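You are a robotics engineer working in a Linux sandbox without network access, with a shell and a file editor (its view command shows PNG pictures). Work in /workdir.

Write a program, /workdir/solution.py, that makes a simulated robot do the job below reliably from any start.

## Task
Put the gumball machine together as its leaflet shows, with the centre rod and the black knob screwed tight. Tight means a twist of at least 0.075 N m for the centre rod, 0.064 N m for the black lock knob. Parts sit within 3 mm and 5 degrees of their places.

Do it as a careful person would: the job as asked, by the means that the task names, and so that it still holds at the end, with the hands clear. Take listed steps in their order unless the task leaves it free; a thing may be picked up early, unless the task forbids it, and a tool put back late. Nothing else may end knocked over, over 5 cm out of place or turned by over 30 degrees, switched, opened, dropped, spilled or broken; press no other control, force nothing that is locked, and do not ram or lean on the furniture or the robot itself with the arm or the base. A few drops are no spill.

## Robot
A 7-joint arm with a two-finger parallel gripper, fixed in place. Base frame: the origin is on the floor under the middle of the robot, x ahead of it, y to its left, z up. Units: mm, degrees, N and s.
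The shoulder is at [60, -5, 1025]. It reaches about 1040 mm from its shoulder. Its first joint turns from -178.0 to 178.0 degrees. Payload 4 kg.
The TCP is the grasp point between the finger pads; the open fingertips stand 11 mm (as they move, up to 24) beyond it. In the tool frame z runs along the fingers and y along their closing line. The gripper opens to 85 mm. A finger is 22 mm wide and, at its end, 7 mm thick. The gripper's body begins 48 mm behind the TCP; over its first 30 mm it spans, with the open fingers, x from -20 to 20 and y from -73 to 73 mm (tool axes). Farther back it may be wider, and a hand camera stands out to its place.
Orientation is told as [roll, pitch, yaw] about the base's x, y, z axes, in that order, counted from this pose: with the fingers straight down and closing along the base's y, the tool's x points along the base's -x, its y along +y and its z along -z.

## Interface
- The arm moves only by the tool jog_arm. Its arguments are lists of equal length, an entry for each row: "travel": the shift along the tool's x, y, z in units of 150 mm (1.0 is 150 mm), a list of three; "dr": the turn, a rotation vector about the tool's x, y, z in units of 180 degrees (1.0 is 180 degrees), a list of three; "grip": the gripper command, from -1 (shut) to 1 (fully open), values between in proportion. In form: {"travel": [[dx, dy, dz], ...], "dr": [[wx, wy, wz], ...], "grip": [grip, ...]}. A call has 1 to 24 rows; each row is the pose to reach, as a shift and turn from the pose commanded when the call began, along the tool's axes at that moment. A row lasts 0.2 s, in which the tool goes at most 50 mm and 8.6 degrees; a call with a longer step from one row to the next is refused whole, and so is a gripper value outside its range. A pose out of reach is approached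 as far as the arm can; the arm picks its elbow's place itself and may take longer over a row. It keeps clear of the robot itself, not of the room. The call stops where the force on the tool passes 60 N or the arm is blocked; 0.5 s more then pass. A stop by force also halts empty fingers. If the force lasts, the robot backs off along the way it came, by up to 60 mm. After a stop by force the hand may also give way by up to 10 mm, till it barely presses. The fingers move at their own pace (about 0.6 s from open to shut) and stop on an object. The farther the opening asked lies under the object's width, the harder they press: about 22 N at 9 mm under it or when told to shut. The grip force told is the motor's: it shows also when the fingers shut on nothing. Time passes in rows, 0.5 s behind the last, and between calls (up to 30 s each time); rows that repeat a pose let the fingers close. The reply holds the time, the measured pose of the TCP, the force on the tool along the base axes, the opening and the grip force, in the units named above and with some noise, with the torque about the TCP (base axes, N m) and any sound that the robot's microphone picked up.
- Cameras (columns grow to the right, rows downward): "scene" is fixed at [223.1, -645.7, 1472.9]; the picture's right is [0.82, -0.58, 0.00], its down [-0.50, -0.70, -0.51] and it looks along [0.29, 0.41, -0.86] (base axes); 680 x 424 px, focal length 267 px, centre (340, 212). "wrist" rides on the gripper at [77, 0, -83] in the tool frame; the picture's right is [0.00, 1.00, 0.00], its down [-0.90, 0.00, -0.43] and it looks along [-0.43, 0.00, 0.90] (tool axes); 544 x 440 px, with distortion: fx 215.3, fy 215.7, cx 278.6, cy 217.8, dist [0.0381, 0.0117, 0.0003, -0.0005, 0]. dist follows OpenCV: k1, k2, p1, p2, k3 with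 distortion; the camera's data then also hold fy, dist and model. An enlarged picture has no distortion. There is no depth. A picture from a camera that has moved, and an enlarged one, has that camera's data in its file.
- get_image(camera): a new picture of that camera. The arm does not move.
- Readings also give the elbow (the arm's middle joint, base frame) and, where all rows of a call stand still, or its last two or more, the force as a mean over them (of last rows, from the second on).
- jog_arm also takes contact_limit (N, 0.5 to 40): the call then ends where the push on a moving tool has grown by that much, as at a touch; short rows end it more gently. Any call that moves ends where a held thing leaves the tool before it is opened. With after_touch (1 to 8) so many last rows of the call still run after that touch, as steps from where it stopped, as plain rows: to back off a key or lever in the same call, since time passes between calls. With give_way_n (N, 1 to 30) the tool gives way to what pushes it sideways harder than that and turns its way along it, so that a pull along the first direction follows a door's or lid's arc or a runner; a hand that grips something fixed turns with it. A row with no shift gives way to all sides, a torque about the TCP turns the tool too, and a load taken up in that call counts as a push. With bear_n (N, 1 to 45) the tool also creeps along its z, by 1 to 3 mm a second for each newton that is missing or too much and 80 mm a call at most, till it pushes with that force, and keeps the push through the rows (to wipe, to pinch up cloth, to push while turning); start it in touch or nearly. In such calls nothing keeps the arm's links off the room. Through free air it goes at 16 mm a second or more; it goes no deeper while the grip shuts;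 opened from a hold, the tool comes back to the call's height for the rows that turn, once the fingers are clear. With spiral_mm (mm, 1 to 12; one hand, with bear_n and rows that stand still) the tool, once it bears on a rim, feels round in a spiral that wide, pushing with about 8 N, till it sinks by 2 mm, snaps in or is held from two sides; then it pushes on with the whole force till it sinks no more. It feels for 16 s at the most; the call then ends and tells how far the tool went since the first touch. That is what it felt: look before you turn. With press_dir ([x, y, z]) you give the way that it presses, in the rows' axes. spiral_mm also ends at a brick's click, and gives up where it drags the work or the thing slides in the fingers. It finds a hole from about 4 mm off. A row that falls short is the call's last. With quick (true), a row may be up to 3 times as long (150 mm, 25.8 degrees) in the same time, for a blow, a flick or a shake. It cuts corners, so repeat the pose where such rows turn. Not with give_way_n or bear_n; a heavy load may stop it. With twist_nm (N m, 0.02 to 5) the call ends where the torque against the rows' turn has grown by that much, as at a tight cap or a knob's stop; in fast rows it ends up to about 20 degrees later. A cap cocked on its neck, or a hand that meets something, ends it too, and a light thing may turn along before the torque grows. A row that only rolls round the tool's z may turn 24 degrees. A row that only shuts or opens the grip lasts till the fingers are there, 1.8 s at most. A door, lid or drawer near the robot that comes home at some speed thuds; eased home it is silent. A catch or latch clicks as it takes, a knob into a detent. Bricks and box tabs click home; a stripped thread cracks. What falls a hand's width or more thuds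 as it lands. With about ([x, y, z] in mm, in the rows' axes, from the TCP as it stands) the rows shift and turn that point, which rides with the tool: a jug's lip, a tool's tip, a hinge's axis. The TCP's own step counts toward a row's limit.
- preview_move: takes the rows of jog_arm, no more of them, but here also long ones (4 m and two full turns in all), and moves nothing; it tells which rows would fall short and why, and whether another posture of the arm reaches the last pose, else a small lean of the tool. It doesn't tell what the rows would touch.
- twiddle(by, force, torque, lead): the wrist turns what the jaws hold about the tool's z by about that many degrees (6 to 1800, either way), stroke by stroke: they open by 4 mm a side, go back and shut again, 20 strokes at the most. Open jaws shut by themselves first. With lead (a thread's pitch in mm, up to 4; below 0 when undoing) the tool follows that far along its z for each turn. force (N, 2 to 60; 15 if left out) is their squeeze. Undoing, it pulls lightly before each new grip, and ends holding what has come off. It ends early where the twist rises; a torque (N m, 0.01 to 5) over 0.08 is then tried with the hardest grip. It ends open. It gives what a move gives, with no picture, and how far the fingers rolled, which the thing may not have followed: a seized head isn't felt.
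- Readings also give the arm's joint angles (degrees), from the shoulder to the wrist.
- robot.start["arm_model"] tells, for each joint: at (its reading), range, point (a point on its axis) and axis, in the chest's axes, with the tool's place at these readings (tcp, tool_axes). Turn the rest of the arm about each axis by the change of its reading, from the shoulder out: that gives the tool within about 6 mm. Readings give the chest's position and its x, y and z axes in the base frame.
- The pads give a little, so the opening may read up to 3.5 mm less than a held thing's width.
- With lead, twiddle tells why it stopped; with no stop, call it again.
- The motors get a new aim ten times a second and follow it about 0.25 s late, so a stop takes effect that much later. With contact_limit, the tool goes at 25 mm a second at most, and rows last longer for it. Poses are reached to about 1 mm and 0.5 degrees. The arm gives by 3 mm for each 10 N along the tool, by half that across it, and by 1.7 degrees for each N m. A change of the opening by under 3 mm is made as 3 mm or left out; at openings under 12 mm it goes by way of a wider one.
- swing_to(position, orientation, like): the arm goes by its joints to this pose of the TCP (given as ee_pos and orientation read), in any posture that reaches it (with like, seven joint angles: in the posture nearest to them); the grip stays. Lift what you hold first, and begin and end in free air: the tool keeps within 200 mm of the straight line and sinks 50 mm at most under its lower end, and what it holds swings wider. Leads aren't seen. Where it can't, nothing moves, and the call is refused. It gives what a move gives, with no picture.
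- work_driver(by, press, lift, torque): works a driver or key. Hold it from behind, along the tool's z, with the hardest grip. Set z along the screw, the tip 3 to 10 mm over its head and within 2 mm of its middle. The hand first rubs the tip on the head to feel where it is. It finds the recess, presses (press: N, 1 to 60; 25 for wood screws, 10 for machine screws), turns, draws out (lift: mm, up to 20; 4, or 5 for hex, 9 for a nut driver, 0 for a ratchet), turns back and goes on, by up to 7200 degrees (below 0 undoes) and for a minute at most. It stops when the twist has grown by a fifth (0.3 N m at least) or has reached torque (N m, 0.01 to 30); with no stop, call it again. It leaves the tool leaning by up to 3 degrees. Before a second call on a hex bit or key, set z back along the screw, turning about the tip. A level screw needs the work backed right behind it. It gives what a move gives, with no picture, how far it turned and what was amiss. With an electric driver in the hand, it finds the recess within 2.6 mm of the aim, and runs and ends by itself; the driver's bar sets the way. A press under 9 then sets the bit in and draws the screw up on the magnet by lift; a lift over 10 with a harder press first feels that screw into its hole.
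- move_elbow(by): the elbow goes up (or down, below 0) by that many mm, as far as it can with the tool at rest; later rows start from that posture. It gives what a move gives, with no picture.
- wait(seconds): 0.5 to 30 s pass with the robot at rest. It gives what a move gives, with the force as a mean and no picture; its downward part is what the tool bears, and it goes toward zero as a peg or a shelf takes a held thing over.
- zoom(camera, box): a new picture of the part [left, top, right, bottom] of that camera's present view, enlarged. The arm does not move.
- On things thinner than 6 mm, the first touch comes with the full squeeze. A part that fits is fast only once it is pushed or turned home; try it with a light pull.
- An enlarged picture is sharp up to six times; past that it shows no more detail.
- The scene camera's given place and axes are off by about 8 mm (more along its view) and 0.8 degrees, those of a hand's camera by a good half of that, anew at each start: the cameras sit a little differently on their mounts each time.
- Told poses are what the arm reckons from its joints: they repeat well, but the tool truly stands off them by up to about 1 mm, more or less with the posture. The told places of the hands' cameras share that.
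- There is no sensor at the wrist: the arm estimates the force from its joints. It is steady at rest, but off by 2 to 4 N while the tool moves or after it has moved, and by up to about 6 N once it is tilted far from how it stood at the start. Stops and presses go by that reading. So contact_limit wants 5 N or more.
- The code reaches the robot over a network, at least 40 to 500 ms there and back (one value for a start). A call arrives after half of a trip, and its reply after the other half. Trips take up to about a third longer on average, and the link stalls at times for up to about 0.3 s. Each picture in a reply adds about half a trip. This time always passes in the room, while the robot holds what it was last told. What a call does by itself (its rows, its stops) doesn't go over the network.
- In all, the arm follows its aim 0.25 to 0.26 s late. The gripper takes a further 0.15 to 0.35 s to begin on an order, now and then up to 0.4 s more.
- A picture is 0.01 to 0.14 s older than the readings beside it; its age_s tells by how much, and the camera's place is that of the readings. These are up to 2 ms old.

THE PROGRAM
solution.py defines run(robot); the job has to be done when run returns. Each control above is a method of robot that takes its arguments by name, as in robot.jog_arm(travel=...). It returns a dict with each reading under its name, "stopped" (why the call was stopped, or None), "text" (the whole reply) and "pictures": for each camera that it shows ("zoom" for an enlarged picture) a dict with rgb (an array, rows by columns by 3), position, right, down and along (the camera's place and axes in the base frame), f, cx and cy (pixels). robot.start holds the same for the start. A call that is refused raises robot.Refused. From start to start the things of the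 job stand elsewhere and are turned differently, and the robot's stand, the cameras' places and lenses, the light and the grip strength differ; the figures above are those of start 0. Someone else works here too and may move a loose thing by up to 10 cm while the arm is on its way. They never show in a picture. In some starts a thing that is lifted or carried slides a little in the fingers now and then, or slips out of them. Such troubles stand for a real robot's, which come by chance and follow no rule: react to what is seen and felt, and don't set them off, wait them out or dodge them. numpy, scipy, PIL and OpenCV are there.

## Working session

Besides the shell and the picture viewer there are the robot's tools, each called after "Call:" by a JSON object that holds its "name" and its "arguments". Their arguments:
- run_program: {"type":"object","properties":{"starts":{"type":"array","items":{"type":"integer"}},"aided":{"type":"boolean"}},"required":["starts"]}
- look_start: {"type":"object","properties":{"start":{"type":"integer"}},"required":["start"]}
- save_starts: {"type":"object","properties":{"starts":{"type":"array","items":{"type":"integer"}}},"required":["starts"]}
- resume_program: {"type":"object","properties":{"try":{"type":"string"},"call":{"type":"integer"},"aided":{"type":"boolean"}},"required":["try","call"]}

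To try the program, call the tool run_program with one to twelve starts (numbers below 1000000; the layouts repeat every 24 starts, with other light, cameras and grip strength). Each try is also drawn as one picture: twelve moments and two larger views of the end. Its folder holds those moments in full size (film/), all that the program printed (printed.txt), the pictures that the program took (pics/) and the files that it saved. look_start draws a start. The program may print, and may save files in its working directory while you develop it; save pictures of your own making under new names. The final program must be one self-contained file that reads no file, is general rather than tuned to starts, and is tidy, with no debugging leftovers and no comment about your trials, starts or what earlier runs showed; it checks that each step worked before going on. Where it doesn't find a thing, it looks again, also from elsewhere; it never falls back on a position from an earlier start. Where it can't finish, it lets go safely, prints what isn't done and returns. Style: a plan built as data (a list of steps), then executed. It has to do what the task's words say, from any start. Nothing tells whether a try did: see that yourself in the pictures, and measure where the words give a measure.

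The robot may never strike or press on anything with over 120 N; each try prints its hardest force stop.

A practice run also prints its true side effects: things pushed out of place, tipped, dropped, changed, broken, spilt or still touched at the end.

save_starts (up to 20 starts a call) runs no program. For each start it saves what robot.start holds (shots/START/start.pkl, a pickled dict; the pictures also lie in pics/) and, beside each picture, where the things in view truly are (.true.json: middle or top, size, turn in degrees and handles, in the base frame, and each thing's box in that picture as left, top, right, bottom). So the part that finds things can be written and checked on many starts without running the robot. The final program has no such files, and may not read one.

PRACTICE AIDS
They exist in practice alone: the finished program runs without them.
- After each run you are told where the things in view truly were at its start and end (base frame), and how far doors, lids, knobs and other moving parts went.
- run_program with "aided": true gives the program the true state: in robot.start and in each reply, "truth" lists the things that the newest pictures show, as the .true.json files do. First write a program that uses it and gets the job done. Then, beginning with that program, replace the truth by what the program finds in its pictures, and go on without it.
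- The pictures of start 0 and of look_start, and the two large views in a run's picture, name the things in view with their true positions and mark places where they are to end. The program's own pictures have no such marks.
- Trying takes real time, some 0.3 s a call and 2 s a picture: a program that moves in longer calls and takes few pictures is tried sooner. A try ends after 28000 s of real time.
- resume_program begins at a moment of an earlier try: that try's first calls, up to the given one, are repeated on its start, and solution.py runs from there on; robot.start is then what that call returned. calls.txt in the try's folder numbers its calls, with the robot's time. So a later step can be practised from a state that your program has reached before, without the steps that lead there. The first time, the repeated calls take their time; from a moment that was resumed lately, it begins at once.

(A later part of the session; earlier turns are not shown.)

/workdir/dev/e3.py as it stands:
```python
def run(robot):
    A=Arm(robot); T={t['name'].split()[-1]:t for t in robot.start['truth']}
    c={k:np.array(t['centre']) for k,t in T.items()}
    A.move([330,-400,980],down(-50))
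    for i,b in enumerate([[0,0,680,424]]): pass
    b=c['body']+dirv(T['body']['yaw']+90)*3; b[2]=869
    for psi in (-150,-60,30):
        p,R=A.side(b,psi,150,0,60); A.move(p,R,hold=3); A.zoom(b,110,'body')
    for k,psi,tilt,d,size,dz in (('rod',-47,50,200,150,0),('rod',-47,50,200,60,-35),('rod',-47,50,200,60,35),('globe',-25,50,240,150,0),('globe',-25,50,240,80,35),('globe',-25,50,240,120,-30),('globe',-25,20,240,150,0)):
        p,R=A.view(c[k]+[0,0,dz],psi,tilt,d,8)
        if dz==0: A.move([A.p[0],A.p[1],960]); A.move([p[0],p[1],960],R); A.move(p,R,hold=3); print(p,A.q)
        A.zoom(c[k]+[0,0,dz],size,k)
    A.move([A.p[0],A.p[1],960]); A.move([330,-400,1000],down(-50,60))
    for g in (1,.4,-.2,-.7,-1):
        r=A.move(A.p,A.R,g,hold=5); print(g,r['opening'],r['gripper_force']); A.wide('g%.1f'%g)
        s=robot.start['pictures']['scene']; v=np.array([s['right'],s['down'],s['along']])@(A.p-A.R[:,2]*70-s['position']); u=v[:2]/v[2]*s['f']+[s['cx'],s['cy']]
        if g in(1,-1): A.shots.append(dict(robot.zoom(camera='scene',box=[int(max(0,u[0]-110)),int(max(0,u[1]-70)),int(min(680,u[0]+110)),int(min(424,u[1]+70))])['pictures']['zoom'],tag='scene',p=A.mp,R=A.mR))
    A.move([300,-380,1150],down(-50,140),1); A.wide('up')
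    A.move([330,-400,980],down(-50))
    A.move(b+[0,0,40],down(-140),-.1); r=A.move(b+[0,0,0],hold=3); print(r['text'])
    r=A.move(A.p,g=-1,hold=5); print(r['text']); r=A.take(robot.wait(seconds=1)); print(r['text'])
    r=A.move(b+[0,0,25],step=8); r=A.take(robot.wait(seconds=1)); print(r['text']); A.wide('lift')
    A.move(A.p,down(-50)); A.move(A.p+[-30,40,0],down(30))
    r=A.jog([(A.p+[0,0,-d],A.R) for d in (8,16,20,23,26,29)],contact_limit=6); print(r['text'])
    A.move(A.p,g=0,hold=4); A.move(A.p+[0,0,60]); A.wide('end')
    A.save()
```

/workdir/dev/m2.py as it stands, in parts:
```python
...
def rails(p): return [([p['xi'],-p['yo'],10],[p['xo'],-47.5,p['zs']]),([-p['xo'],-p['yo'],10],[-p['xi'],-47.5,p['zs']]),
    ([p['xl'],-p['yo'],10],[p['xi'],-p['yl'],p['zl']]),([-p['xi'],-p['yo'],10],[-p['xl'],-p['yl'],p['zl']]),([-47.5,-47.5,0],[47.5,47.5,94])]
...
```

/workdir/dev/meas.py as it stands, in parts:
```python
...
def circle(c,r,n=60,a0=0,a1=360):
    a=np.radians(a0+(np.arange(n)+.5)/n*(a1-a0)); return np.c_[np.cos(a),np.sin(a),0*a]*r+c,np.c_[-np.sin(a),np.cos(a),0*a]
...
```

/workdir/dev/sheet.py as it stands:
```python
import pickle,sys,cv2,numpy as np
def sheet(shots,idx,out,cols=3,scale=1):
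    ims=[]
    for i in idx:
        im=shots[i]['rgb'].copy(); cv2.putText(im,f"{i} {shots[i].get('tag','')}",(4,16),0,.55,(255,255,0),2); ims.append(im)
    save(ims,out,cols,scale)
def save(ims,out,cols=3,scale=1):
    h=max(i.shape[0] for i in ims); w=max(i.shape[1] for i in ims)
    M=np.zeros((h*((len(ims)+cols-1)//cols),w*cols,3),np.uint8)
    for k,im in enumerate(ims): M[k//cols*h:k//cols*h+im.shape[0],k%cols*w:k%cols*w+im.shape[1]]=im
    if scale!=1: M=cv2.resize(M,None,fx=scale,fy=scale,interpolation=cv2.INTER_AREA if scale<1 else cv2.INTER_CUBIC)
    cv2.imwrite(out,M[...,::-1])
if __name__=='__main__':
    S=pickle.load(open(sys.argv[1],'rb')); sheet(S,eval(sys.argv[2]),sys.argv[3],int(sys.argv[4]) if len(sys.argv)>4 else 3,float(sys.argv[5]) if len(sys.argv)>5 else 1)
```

```bash
cd /workdir; mkdir -p src; cat > src/a_frames.py <<'EOF'
"""Puts the gumball machine together in the order of its leaflet.

Every part has an edge model that is fitted to pictures of the hand camera: where it lies, how
it sits in the fingers, and whether it has come to rest in its place. Lengths are in mm, angles
in degrees, and a pose is a 4 x 4 matrix.
"""
import itertools
from dataclasses import dataclass
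from functools import cached_property

import cv2
import numpy as np
from scipy.spatial.transform import Rotation


class Setback(Exception):
    """Something did not work out; the step may be tried again."""


# ---------------------------------------------------------------------------------- frames

X, Y, Z = np.eye(3)


def unit(v):
    return v / (np.linalg.norm(v, axis=-1, keepdims=True) + 1e-12)


def wrap(angle, period=360):
    return (angle + period / 2) % period - period / 2


def bearing(v):
    return np.degrees(np.arctan2(v[1], v[0]))


def toward(angle):
    return np.array([np.cos(np.radians(angle)), np.sin(np.radians(angle)), 0.0])


def shift(offset):
    pose = np.eye(4)
    pose[:3, 3] = offset
    return pose


def turn(rotation, centre=(0, 0, 0)):
    """The turn by a rotation vector about a point."""
    pose = np.eye(4)
    pose[:3, :3] = cv2.Rodrigues(np.radians(np.asarray(rotation, float)))[0]
    pose[:3, 3] = centre - pose[:3, :3] @ centre
    return pose


def standing(place, yaw=0.0):
    return shift(place) @ turn(Z * yaw)


def inverse(pose):
    result = np.eye(4)
    result[:3, :3] = pose[:3, :3].T
    result[:3, 3] = -pose[:3, :3].T @ pose[:3, 3]
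    return result


def apply(pose, points):
    return np.asarray(points, float) @ pose[:3, :3].T + pose[:3, 3]


def place_of(pose):
    return pose[:3, 3]


def yaw_of(pose):
    return bearing(pose[:3, 0])


def lean_of(pose):
    return np.degrees(np.arccos(np.clip(pose[2, 2], -1, 1)))


def rotation_of(pose):
    return Rotation.from_matrix(pose[:3, :3]).as_rotvec(degrees=True)


def gap_between(a, b):
    """The distance and the angle between two poses."""
    step = inverse(a) @ b
    return np.linalg.norm(place_of(step)), np.linalg.norm(rotation_of(step))


def motion(amounts):
    """Three shifts and three turns as a pose."""
    return shift(amounts[:3]) @ turn(amounts[3:])


def hand_pose(place, facing, tilt=0.0):
    """Fingers down with the camera on the side `facing`, the tips tilted toward that side."""
    return standing(place, facing) @ turn(X * 180) @ turn(Y * tilt)


EOF
cat > src/b_models.py <<'EOF'
# ---------------------------------------------------------------------------------- shapes

def line(a, b, spacing=2.5):
    """Points along a straight edge, each with the edge's direction."""
    a, b = np.array(a, float), np.array(b, float)
    count = max(2, round(np.linalg.norm(b - a) / spacing))
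    points = a + (b - a) * ((np.arange(count) + 0.5) / count)[:, None]
    return np.hstack([points, np.tile(unit(b - a), (count, 1))])


def ring(radius, z, x=0.0, y=0.0, span=(0, 360), count=None):
    count = count or int(np.clip(radius * 2.2, 24, 90))
    angles = span[0] + (np.arange(count) + 0.5) / count * (span[1] - span[0])
    out = np.array([toward(angle) for angle in angles])
    return np.hstack([out * radius + (x, y, z), np.cross(Z, out)])


def polygon(corners, spacing=2.5):
    return np.vstack([line(a, b, spacing) for a, b in zip(corners, corners[1:] + corners[:1])])


def rectangle(x0, x1, y0, y1, z, corner=0.0, spacing=2.5):
    a, b, c, d = x0 + corner, x1 - corner, y0 + corner, y1 - corner
    edges = [line((a, y, z), (b, y, z), spacing) for y in (y0, y1)]
    edges += [line((x, c, z), (x, d, z), spacing) for x in (x0, x1)]
    if corner:
        edges += [ring(corner, z, x, y, (90 * k, 90 * k + 90), 3)
                  for k, (x, y) in enumerate([(b, d), (a, d), (a, c), (b, c)])]
    return np.vstack(edges)


def uprights(xs, ys, z0, z1, spacing=2.5):
    return np.vstack([line((x, y, z0), (x, y, z1), spacing) for x in xs for y in ys])


def moved(pose, edges):
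    return np.hstack([apply(pose, edges[:, :3]), edges[:, 3:] @ pose[:3, :3].T])


def box(x0, x1, y0, y1, z0, z1, corner=0.0):
    """A solid: a box with rounded upright edges; the last entry is the radius of a bore."""
    return ((x0 + x1) / 2, (y0 + y1) / 2, (z0 + z1) / 2,
            abs(x1 - x0) / 2, abs(y1 - y0) / 2, abs(z1 - z0) / 2, corner, 0.0)


def tube(bore, radius, z0, z1):
    return box(-radius, radius, -radius, radius, z0, z1, radius)[:-1] + (bore,)


class Shape:
    """Solids, for room and for what they hide, and the edges that a picture shows of them."""

    def __init__(self, solids, top=(), others=(), pillars=(), ball=None, paint=None, swatch=None):
        self.solids = np.array(solids, float)
        self.top = np.vstack([np.zeros((0, 6)), *top])        # edges that always show from above
        self.others = np.vstack([np.zeros((0, 6)), *others])
        self.pillars = pillars                                # (radius, z0, z1) of upright cylinders
        self.ball = ball                                      # (radius, z) of a glass sphere
        self.paint = paint                                    # the colour at the swatch's points
        self.swatch = None if swatch is None else swatch[:, :3]
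        self.low = (self.solids[:, :3] - self.solids[:, 3:6]).min(0)
        self.high = (self.solids[:, :3] + self.solids[:, 3:6]).max(0)
        self.centre = (self.low + self.high) / 2
        self.radius = np.linalg.norm(self.high - self.centre)

    def distance(self, points):
        """How far points lie outside the solids; below zero inside."""
        nearest = np.full(points.shape[:-1], np.inf)
        for x, y, z, dx, dy, dz, corner, bore in self.solids:
            u = abs(points[..., 0] - x) - dx + corner
            v = abs(points[..., 1] - y) - dy + corner
            side = np.hypot(np.maximum(u, 0), np.maximum(v, 0)) + np.minimum(np.maximum(u, v), 0) - corner
            if bore:
                side = np.maximum(side, bore - corner - side)
            w = abs(points[..., 2] - z) - dz
            outside = np.hypot(np.maximum(side, 0), np.maximum(w, 0))
            nearest = np.minimum(nearest, outside + np.minimum(np.maximum(side, w), 0))
        return nearest

    @cached_property
    def skin(self):
        """Points all over the solids' surface."""
        patches = []
        for x, y, z, dx, dy, dz, corner, _ in self.solids:
            spacing = np.clip(min(dx, dy) / 3, 4, 14)
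            rim = rectangle(x - dx, x + dx, y - dy, y + dy, 0, min(corner, dx, dy), spacing)[:, :3]
            if corner == dx:
                rim = ring(dx, 0, x, y, count=max(12, int(6.3 * dx / spacing)))[:, :3]
            elif not corner:
                rim = np.vstack([rim, [(x + a, y + b, 0) for a in (-dx, dx) for b in (-dy, dy)]])
            patches += [rim + Z * level for level in np.linspace(z - dz, z + dz, int(2 * dz / spacing) + 2)]
        return np.vstack(patches)

    def outlines(self, eyes):
        """The edges of the round sides as seen from each of some places."""
        found = [np.zeros((len(eyes), 0, 6))]
        side = unit(np.cross(Z, eyes))[:, None]
        for radius, z0, z1 in self.pillars:
            axis = line(Z * z0, Z * z1)
            sight = np.maximum(np.linalg.norm(eyes[:, :2], axis=1), radius)[:, None, None]
            sine = radius / sight
            for sign in (1, -1):
                offset = radius * (sign * side * np.sqrt(1 - sine ** 2) + np.cross(side, Z) * sine)
                found.append(axis + np.concatenate([offset, 0 * offset], 2))
        if self.ball:
            radius, z = self.ball
            back = (eyes - Z * z)[:, None]
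            sine = radius / np.linalg.norm(back, axis=2, keepdims=True)
            up = np.cross(unit(back), side)
            cos, sin = ring(1, 0, count=90).T[:2, :, None]
            points = Z * z + radius * (unit(back) * sine + (side * cos + up * sin) * np.sqrt(1 - sine ** 2))
            found.append(np.concatenate([points, up * cos - side * sin], 2))
        return np.concatenate(found, 1)

    def edges(self, eye):
        """The edges that the shape itself does not hide from an eye."""
        edges = np.vstack([self.top, self.others, self.outlines(eye[None])[0]])
        return edges if self.ball else edges[~self.hides(edges[:, :3], eye, -0.1)]

    def hides(self, points, eye, margin):
        """Which lines of sight from points to an eye come within a margin of the solids."""
        sight = eye - points
        length = np.linalg.norm(sight, axis=1, keepdims=True)
        steps = np.minimum(np.geomspace(0.8, 200, 64) + max(margin, 0) * 4, length - 30)
        return (self.distance(points[:, None] + (sight / length)[:, None] * steps[..., None]) < margin).any(1)


def face_plate(height):
    """The solid and the edges of the plate by which a front part slides in the rails."""
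    return (box(-29.7, 29.7, -3.7, -0.3, 0.3, height - 0.3),
            rectangle(-29.8, 29.8, -3.8, -0.2, height - 0.2, spacing=1.6),
            np.vstack([uprights((-29.8, 29.8), (-3.8, -0.2), 2, height - 1),
                       rectangle(-29.8, 29.8, -3.8, -0.2, 0.2, spacing=3.5)]))


def body_shape():
    sides = (1, -1)
    return Shape(
        [box(-60, 60, -66, 60, 0, 11, 15), box(-47.5, 47.5, -47.5, 47.5, 11, 93.6, 12), tube(0, 8, 94, 127)]
        + [box(30.6 * s, 37 * s, -57.6, -47, 11, 93) for s in sides]
        + [box(25.2 * s, 30.6 * s, -57.6, -53.3, 11, 93) for s in sides],
        top=[rectangle(-47.6, 47.6, -47.6, 47.6, 93.9, 12), ring(6.4, 129, count=36), ring(5.3, 129, count=36)]
        + [rectangle(33.2 * s, 37 * s, -57.6, -46.6, 94.4, spacing=1.5) for s in sides]
        + [line((25.4 * s, -57.6, 94.4), (30.4 * s, -57.6, 94.4), 1.2) for s in sides],
        others=[rectangle(-59.4, 59.4, -65.4, 59.4, 11.2, 15, spacing=3.5),
                uprights((-37, -25.2, 25.2, 37), (-57.7,), 14, 92, spacing=5)],
        paint="red", swatch=rectangle(-36, 36, -36, 36, 94, spacing=18))


def chute_shape():
    plate, plate_top, plate_sides = face_plate(35)
    return Shape(
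        [plate, box(-16.2, 16.2, -27.4, -25.6, 1.7, 17.7), box(-16.2, 16.2, -27.4, -4, 1.7, 3.3)]
        + [box(14.7 * s, 16.2 * s, -25.6, -4, 1.7, 19.6) for s in (1, -1)],
        top=[plate_top, rectangle(-16.3, 16.3, -27.4, -25.7, 17.8, spacing=1.8)]
        + [line((x, -25, 19.7), (x, -5, 19.7), 1.8) for x in (-16.3, -14.7, 14.7, 16.3)],
        others=[plate_sides, rectangle(-16.3, 16.3, -27.4, -4, 1.7), uprights((-16.3, 16.3), (-27.4,), 3, 17)],
        paint="plain", swatch=rectangle(-15, 15, -25, -2, 20, spacing=10))


def coin_shape():
    plate, plate_top, plate_sides = face_plate(47)
    boss = moved(shift((0, 0, 18)) @ turn(X * 90), ring(14, 8.8))
    return Shape(
        [plate, box(-4.3, 4.3, -27, -9, 3.5, 31.5), box(-10, 10, -8.6, -4, 8, 28)],
        top=[plate_top, rectangle(-4.5, 4.5, -27.2, -9.5, 31.6, 2, spacing=1.8)],
        others=[plate_sides, boss],
        paint="gold", swatch=np.vstack([line((-26, -2, 47), (26, -2, 47), 9), line((0, -24, 32), (0, -12, 32), 4)]))


def wheel_shape():
    pockets = [ring(11.4, 10, *toward(angle)[:2] * 30) for angle in (0, 120, 240)]
    return Shape([tube(8.8, 45.9, 0, 9.9), tube(8.8, 14.9, 10, 20), tube(8.8, 13, 20, 21.9)],
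                 top=[ring(46, 10), ring(8.7, 22), ring(13, 22), *pockets],
                 others=[ring(46, 0), ring(15, 20)], paint="light", swatch=ring(43.5, 10, count=12))


def tray_shape():
    return Shape([box(-120, 120, -160, 160, 0, 3.5, 14)]
                 + [box(113 * s, 120 * s, -155, 155, 0, 18) for s in (1, -1)]
                 + [box(-115, 115, 153 * s, 160 * s, 0, 18) for s in (1, -1)],
                 top=[rectangle(-119.5, 119.5, -159.5, 159.5, 17, 14, spacing=8)],
                 paint="plain", swatch=rectangle(-105, 105, -145, 145, 4, spacing=40))


def leaflet_shape():
    width, height, lean = 185, 290, 23
    sheet = turn(X * (90 - lean))
    slabs = [(z, z * np.tan(np.radians(lean))) for z in np.arange(0, 260, 20)]
    return Shape([box(-width, width, y, 150, z, z + 20) for z, y in slabs],
                 top=[moved(sheet, rectangle(-width, width, 0, height, 0, spacing=10))],
                 paint="light", swatch=moved(sheet, rectangle(5 - width, width - 5, 4, 90, 0, spacing=30)))


SHAPES = {
    "body": body_shape(),
    "chute": chute_shape(),
    "coin mechanism": coin_shape(),
    "hopper": Shape([tube(8.8, 53, 0, 3.9), tube(52.8, 55.9, 3.5, 23.9)],
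                    top=[ring(56, 24), ring(52.7, 24), ring(8.7, 4, count=36)], others=[ring(56, 3.5)],
                    paint="red", swatch=ring(28, 4, count=12)),
    "dosing wheel": wheel_shape(),
    "brush plate": Shape([tube(15.7, 50, 0, 2.5), tube(15.7, 20.4, 2.5, 14.9)],
                         top=[ring(50.1, 2.6), ring(15.6, 15), ring(20.5, 15), ring(10.7, 2.7, -31.5, count=36)],
                         others=[ring(20.5, 2.7)], paint="plain", swatch=ring(46, 3, count=12)),
    "centre rod": Shape([tube(0, 3.9, 0, 126), tube(0, 6.9, 10, 12), tube(0, 7.7, 39, 68.9)],
                        top=[ring(3, 127, count=16), ring(7.9, 69)],
                        others=[ring(7.9, 39), ring(7, 12.1), ring(4, 113, count=16)],
                        pillars=[(4, 72, 125), (8, 40, 68), (4, 14, 37), (4, 1, 9)],
                        paint="plain", swatch=line(Z * 42, Z * 66, 6)),
    "globe": Shape([tube(40, 50, 0, 10), tube(50, 58, 10, 24), tube(55, 61, 24, 60), tube(46, 57, 60, 75),
                    tube(34, 50, 75, 86), tube(25, 41, 86, 93), tube(25, 28, 93, 104)],
                   top=[ring(25, 104), ring(28, 104)], ball=(61, 42)),
    "lid": Shape([tube(4.8, 24, 0, 8), tube(4.8, 34.8, 8, 9.9), tube(4.8, 24, 10, 14), tube(4.8, 12.9, 14, 25.9)],
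                 top=[ring(35, 10), ring(13, 26), ring(4.7, 26)], others=[ring(13, 17)],
                 paint="red", swatch=ring(26, 14, count=12)),
    "knob": Shape([tube(0, 14.1, 0, 14.4), tube(0, 9, 14, 17.5)],
                  top=[ring(14.3, 14.5, count=48)], others=[ring(14.3, 0.2, count=48)], pillars=[(14.5, 1, 14)],
                  paint="dark", swatch=ring(10, 16, count=10)),
    "tray": tray_shape(),
    "leaflet": leaflet_shape(),
}


def finger_length(opening):
    """How far the fingertips stand beyond the TCP; they swing forward as they close."""
    return np.sqrt(57.15 ** 2 - (opening / 2 - 5) ** 2) - 32.9


def hand_shape(opening):
    half, tip = opening / 2, finger_length(opening)
    solids = [box(-20, 20, -64, 64, -78, -48), box(-38, 38, -45, 45, -140, -78, 30), tube(0, 48, -310, -135),
              box(56, 100, -23, 23, -112, -75), box(38, 85, -48, 48, -175, -112)]
    for side in (1, -1):
        solids += [box(-11, 11, side * half, side * (half + 7.5), tip - 20, tip),
                   box(-11, 11, side * half, side * (half + 13), tip - 38, tip - 20),
                   box(-14, 14, side * (half + 2), side * (half + 31), tip - 56, tip - 38),
                   box(-20, 20, side * half * 0.6, side * (half + 16), -48, tip - 40),
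                   box(-14, 14, side * half, side * (0.55 * half + 50), -48, tip - 52)]
    return Shape(solids)


EOF
cat > src/c_vision.py <<'EOF'
# -------------------------------------------------------------------------------- pictures

DIRECTIONS = 12


class View:
    """A picture with its camera's pose."""

    def __init__(self, picture, camera, tool=None, opening=None):
        self.rgb = np.asarray(picture["rgb"])
        self.focal = np.array([picture["f"], picture.get("fy", picture["f"])])
        self.middle = np.array([picture["cx"], picture["cy"]]) - 0.5
        self.lens = picture.get("dist")
        self.camera, self.tool, self.opening = camera, tool, opening
        self.size = np.array(self.rgb.shape[1::-1])
        self.spread = {}

    @property
    def eye(self):
        return place_of(self.camera)

    def project(self, points):
        local = apply(inverse(self.camera), points)
        flat = local[..., :2] / np.maximum(local[..., 2:], 1e-3)
        if self.lens is not None:
            square = np.minimum((flat ** 2).sum(-1, keepdims=True), 9)
            flat = flat * (1 + self.lens[0] * square + self.lens[1] * square ** 2)
        return flat * self.focal + self.middle

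    def onto_level(self, pixels, z):
        """Where the pixels' lines of sight meet a level plane."""
        flat = seen = (pixels - self.middle) / self.focal
        for _ in range(0 if self.lens is None else 6):
            square = (flat ** 2).sum(-1, keepdims=True)
            flat = seen / (1 + self.lens[0] * square + self.lens[1] * square ** 2)
        rays = np.c_[flat, np.ones(len(flat))] @ self.camera[:3, :3].T
        return self.eye + rays * ((z - self.eye[2]) / np.minimum(rays[:, 2], -1e-3))[:, None]

    def shows(self, pixels):
        return ((pixels > 3) & (pixels < self.size - 6)).all(-1)

    def scale(self, point):
        """Pixels to the mm at a point."""
        return self.focal[0] / max(apply(inverse(self.camera), point)[2], 1)

    def trace(self, edges):
        """The pixels of edge points and the edges' normals there."""
        pixels = self.project(edges[..., :3])
        along = unit(self.project(edges[..., :3] + 0.1 * edges[..., 3:]) - pixels)
        return pixels, along[..., ::-1] * (1, -1)

    @cached_property
    def tone(self):
        return cv2.GaussianBlur(np.sqrt(self.rgb.astype(np.float32)) * 16, (0, 0), 0.9)

    @cached_property
    def contrast(self):
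        """For each pixel, how clearly a sharp edge passes (0 to 1) and the angle of its normal."""
        gx, gy = (cv2.Sobel(self.tone, cv2.CV_32F, *order, scale=1 / 8) for order in ((1, 0), (0, 1)))
        xx, yy, xy = (cv2.GaussianBlur(m.sum(2), (0, 0), 0.8) for m in (gx * gx, gy * gy, gx * gy))
        slope = np.sqrt(np.hypot(xx - yy, 2 * xy))
        ridge = np.maximum(slope - 0.8 * cv2.GaussianBlur(slope, (0, 0), 3), 0)
        return ridge / (ridge + 2.5 * np.median(slope) + 0.3), np.arctan2(2 * xy, xx - yy) / 2

    def evidence(self, pixels, normals, slack):
        """How clearly an edge of the right direction passes within `slack` pixels of each pixel."""
        slack = int(np.clip(round(slack), 1, 12))
        if slack not in self.spread:
            strength, angle = self.contrast
            disc = cv2.getStructuringElement(cv2.MORPH_ELLIPSE, (slack // 2 * 2 + 1,) * 2)
            self.spread[slack] = np.array([
                cv2.GaussianBlur(cv2.dilate(strength * np.cos(angle - k * np.pi / DIRECTIONS) ** 16, disc),
                                 (0, 0), slack / 2.5) for k in range(DIRECTIONS)], np.float16)
        layer = np.rint(np.arctan2(normals[..., 1], normals[..., 0]) * DIRECTIONS / np.pi).astype(int) % DIRECTIONS
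        cell = np.rint(np.clip(pixels, 0, self.size - 1)).astype(int)
        return self.spread[slack][layer, cell[..., 1], cell[..., 0]].astype(np.float32) * self.shows(pixels)

    def offsets(self, pixels, normals, reach):
        """How far along its normal the best edge lies from each pixel, and how much it counts."""
        steps = np.arange(-reach - 1, reach + 1.01, 0.5)
        along = normals[:, ::-1] * (1, -1)
        profile = 0
        for aside in (-3, -1.5, 0, 1.5, 3):
            grid = ((pixels + along * aside)[:, None] + normals[:, None] * steps[:, None]).astype(np.float32)
            profile = profile + cv2.remap(self.tone, grid, None, cv2.INTER_LINEAR, borderMode=cv2.BORDER_REPLICATE) / 5
        slope = np.linalg.norm(profile[:, 2:] - profile[:, :-2], axis=2)
        left, middle, right, steps = slope[:, :-2], slope[:, 1:-1], slope[:, 2:], steps[2:-2]
        merit = np.sqrt(middle) * ((middle >= left) & (middle >= right)) * np.exp(-(steps / reach) ** 2)
        best = np.arange(len(pixels)), merit.argmax(1)
        left, middle, right = left[best], middle[best], right[best]
        fraction = np.clip((right - left) / (4 * middle - 2 * left - 2 * right + 1e-6), -0.5, 0.5)
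        weight = (merit[best] > 0) * middle ** 2 / (middle ** 2 + (2.5 * self.grain) ** 2)
        return steps[best[1]] + fraction / 2, weight * self.shows(pixels)

    @cached_property
    def grain(self):
        return float(np.median(np.linalg.norm(np.diff(self.tone, axis=1), axis=2))) + 0.15

    @cached_property
    def paints(self):
        colour = cv2.GaussianBlur(self.rgb.astype(np.float32), (0, 0), 0.8) + 4
        red, green, blue = colour.transpose(2, 0, 1)
        value = colour.mean(2)
        around = cv2.resize(cv2.medianBlur(cv2.resize(value.astype(np.uint8), (68, 55)), 31), self.size) + 1.0
        plain = np.ptp(colour, axis=2) < 0.3 * value
        return {"red": (red > 1.45 * green) & (red > 1.45 * blue) & (green < 1.35 * blue),
                "gold": (red > 1.4 * blue) & (green > 1.3 * blue) & (green > 0.55 * red) & (red > 0.97 * green),
                "light": (np.ptp(colour, axis=2) < 0.45 * value) & (value > 0.9 * around),
                "dark": value < 0.8 * around, "plain": plain}

    def painted(self, points, paint):
        """Which of the points have a colour; those outside the picture count half."""
        pixels = self.project(points)
        cell = np.rint(np.clip(pixels, 0, self.size - 1)).astype(int)
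        return np.where(self.shows(pixels), self.paints[paint][cell[..., 1], cell[..., 0]], 0.5)


@dataclass
class Fit:
    pose: np.ndarray
    support: float      # how well the edges in view agree with the pictures, 0 to 1
    seen: float         # the share of the edges that is in view


def edges_in_view(shape, pose, view, blinds=()):
    """The shape's edges that a view shows past the hand and other things, and their share."""
    edges = moved(pose, shape.edges(apply(inverse(pose), view.eye)))
    count = len(edges)
    edges = edges[view.shows(view.project(edges[:, :3]))]
    if view.tool is not None:
        blinds = [*blinds, (hand_shape(view.opening), view.tool, 0.4)]
    for blind, where, margin in blinds:
        back = inverse(where)
        edges = edges[~blind.hides(apply(back, edges[:, :3]), apply(back, view.eye), margin)]
    return edges, len(edges) / max(count, 1)


def pixel_rates(view, points, axes):
    """How the points' pixels move with the six small motions in the frame `axes`."""
    pixels, back = view.project(points), inverse(axes)
    return np.stack([view.project(apply(axes @ motion(0.01 * step) @ back, points)) - pixels
                     for step in np.eye(6)], 2) / 0.01


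def search(sights, axes, spread, count=3):
    """The best few distinct motions within `spread` that lay the edges onto the pictures' edges."""
    free = spread > 0
    random = np.random.default_rng(0)
    traces = []
    for view, edges in sights:
        edges = edges[::len(edges) // 220 + 1]
        traces.append((view, *view.trace(edges), pixel_rates(view, edges[:, :3], axes)))
    sway = np.sqrt(np.mean(np.vstack([(rates ** 2).sum(1) for *_, rates in traces]), 0)) + 1e-6

    def best_around(centre, ranges, tries):
        pixels = np.maximum(ranges * sway, 1)[free]
        slack = max(1, 1.3 * (np.prod(2 * pixels) / tries) ** (1 / free.sum()))
        amounts = centre + np.vstack([np.zeros(6), random.uniform(-1, 1, (tries, 6)) * ranges])
        scores = sum(view.evidence(at + np.einsum("mij,nj->nmi", rates, amounts), normals, slack).sum(1)
                     for view, at, normals, rates in traces)
        return amounts[np.argsort(-scores)], min(slack, 12)

    ranked, slack = best_around(np.zeros(6), spread, 5000)
    found = []
    while len(ranked) and len(found) < count:
        near = np.minimum(spread, 2 * slack / sway)
        found.append(best_around(ranked[0], near, 800)[0][0])
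        ranked = ranked[(abs(ranked - ranked[0]) * sway).max(1) > 2.5 * slack]
    return found


def misfit(view, edges, reach):
    """The edges' normals in the picture, their offsets from its edges, and robust weights."""
    pixels, normals = view.trace(edges)
    offsets, weights = view.offsets(pixels, normals, reach)
    return normals, offsets, weights / (1 + (offsets / (reach / 3.5)) ** 2)


def settle(sights, axes, spread):
    """The small motion that lays the edges exactly onto the pictures' edges."""
    total = np.eye(4)
    stiffness = np.diag(1 / np.maximum(spread, 1e-4) ** 2)
    for reach in (5, 4, 3, 3, 2, 2, 2):
        left, right = stiffness.copy(), np.zeros(6)
        for view, edges in sights:
            edges = moved(total, edges)
            normals, offsets, weights = misfit(view, edges, reach)
            rates = np.einsum("mi,mij->mj", normals, pixel_rates(view, edges[:, :3], axes))
            left += (rates.T * weights) @ rates / 4
            right += (rates.T * weights) @ offsets / 4
        total = axes @ motion(np.linalg.solve(left, right)) @ inverse(axes) @ total
    return total


def judge(shape, pose, views, blinds=()):
    scores, shares, colours = [np.zeros(0)], [0.0], []
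    for view in views:
        edges, share = edges_in_view(shape, pose, view, blinds)
        if len(edges) > 10:
            scores.append(view.evidence(*view.trace(edges), 2))
            shares.append(share)
            if shape.paint:
                colours.append(view.painted(apply(pose, shape.swatch), shape.paint).mean())
    scores = np.concatenate(scores)
    colour = min(1, 0.3 + 1.4 * np.mean(colours)) if colours else 1
    return Fit(pose, float(scores.mean() * colour) if len(scores) else 0.0, max(shares))


def fit(shape, pose, views, spread, blinds=(), axes=None, give=None):
    """Fits a shape near a pose.

    `spread` is the range searched for the three shifts and three turns in the frame `axes` (the
    base's axes at the shape's middle, if none is given); `give` lets others yield a little too.
    """
    def sights_at(where):
        sights = [(view, edges_in_view(shape, where, view, blinds)[0]) for view in views]
        return [(view, edges) for view, edges in sights if len(edges) > 10]

    spread = np.array(spread, float)
    loose = spread if give is None else np.maximum(spread, give)
    axes = shift(apply(pose, shape.centre)) if axes is None else axes
    best = Fit(pose, 0.0, 0.0)
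    sights = sights_at(pose)
    for amounts in search(sights, axes, spread) if sights else ():
        guess = axes @ motion(amounts) @ inverse(axes) @ pose
        for _ in range(2):
            guess = settle(sights_at(guess), axes, loose) @ guess
        best = max(best, judge(shape, guess, views, blinds), key=lambda found: found.support)
    return best


def calibrate(shape, poses, views, mount):
    """The camera's pose on the hand, and the shape's pose, at which all views agree.

    `poses` are the shape's poses as fitted to each view alone with the present `mount`.
    """
    marks = []
    for pose, view in zip(poses, views):
        edges = edges_in_view(shape, pose, view)[0]
        normals, offsets, weights = misfit(view, edges, 2)
        pixels = view.project(edges[:, :3]) + normals * offsets[:, None]
        marks.append((apply(inverse(pose), edges[:, :3]), pixels, normals, np.sqrt(weights)))

    def errors(amounts):
        pose = poses[0] @ motion(amounts[6:])
        for view in views:
            view.camera = view.tool @ mount @ motion(amounts[:6])
        return np.concatenate([((view.project(apply(pose, points)) - pixels) * normals).sum(1) * weights
                               for view, (points, pixels, normals, weights) in zip(views, marks)])

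    amounts = np.zeros(12)
    stiffness = np.diag([0.1] * 3 + [10] * 3 + [0] * 3 + [1e6, 1e6, 0])
    for _ in range(6):
        now = errors(amounts)
        rates = np.array([(errors(amounts + 0.01 * step) - now) / 0.01 for step in np.eye(12)])
        amounts -= np.linalg.solve(rates @ rates.T + stiffness, rates @ now + stiffness @ amounts)
    return mount @ motion(amounts[:6]), poses[0] @ motion(amounts[6:]), np.sqrt(np.mean(errors(amounts) ** 2))


EOF
cat > dev/ld.py <<'EOF'
import glob,sys,pickle,time
sys.path.insert(0,'/workdir/dev')
exec(''.join(open(f).read() for f in sorted(glob.glob('/workdir/src/*.py'))))
from sheet import save
np.set_printoptions(suppress=True,precision=2,linewidth=170)
MOUNT0=np.eye(4); MOUNT0[:3,3]=[77,0,-83]; MOUNT0[:3,:3]=np.array([[0,1,0],[-0.9026,0,-0.4305],[-0.4305,0,0.9026]]).T
def oldview(s,mount=MOUNT0,told=False):
    T=np.eye(4);T[:3,:3]=s['R'];T[:3,3]=s['p']
    if told:
        C=np.eye(4);C[:3,:3]=np.array([s['right'],s['down'],s['along']]).T;C[:3,3]=s['position'];T=C@inverse(MOUNT0)
    return View(s,T@mount,T,85)
def overlay(view,items,scale=1,text='',gain=1,blinds=()):
    im=cv2.resize(view.rgb,None,fx=scale,fy=scale,interpolation=cv2.INTER_CUBIC)
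    if gain!=1: im=np.clip((im-np.median(im))*gain+110,0,255).astype(np.uint8)
    for shape,pose in items:
        for u in view.project(edges_in_view(shape,pose,view,blinds)[0][:,:3]):
            cv2.circle(im,tuple((((u+.5)*scale-.5)*16).astype(int)),12,(0,255,255),-1,cv2.LINE_AA,4)
    cv2.putText(im,text,(4,16),0,.55,(255,255,0),2); return im
EOF
cat > dev/t1.py <<'EOF'
exec(open('/workdir/dev/ld.py').read())
A=pickle.load(open('runs/005_start0/shots.pkl','rb')); B=pickle.load(open('runs/006_start6/shots.pkl','rb'))
body=SHAPES['body']; M={}
for nm,S,idx,p0 in (('5',A,range(8),standing((437,-526,740),-134)),('6',B,range(3),standing((378.5,-587.4,740),30))):
  for told in (True,False):
    V=[oldview(S[i],told=told) for i in idx]; t=time.time()
    F=[fit(body,p0,[v],(12,12,10,0,0,3),give=(0,0,0,1,1,0)) for v in V]
    print([round(f.support,2) for f in F],time.time()-t)
    m,p,e=calibrate(body,[standing(place_of(F[0].pose),yaw_of(F[0].pose))]+[f.pose for f in F[1:]],V,MOUNT0)
    F=[fit(body,p,[v],(1,1,1,0,0,1)) for v in V]; m,p,e=calibrate(body,[f.pose for f in F],V,m)
    print(nm,told,place_of(m),rotation_of(inverse(MOUNT0)@m),place_of(p),yaw_of(p),e); M[nm]=m
  if nm=='5': save([overlay(V[i],[(body,p)]) for i in (0,5,6,7)],'tmp/a.png',2)
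pickle.dump(M,open('dev/mounts.pkl','wb'))
EOF
python3 dev/t1.py
```

```text
[0.69, 0.74, 0.74, 0.73, 0.7, 0.69, 0.73, 0.69] 7.118705749511719
5 True [ 79.12   2.45 -87.1 ] [-0.08  0.03  0.66] [ 438.48 -524.47  739.87] -134.36975929180014 0.35044126437585865
[0.69, 0.74, 0.74, 0.72, 0.7, 0.69, 0.72, 0.69] 7.110851287841797
5 False [ 78.8    2.44 -86.45] [-0.03  0.04  0.63] [ 437.49 -525.54  739.87] -134.31524804499972 0.4347949905543904
[0.57, 0.8, 0.69] 2.103041172027588
6 True [ 73.34   5.76 -83.06] [-0.2   0.41 -0.22] [ 378.53 -588.43  741.23] 29.740341927440795 0.27585904409139983
[0.57, 0.8, 0.69] 2.088261842727661
6 False [ 73.31   5.85 -80.63] [-0.27  0.37 -0.11] [ 378.24 -587.38  739.46] 29.557433825295885 0.33063674955019
```

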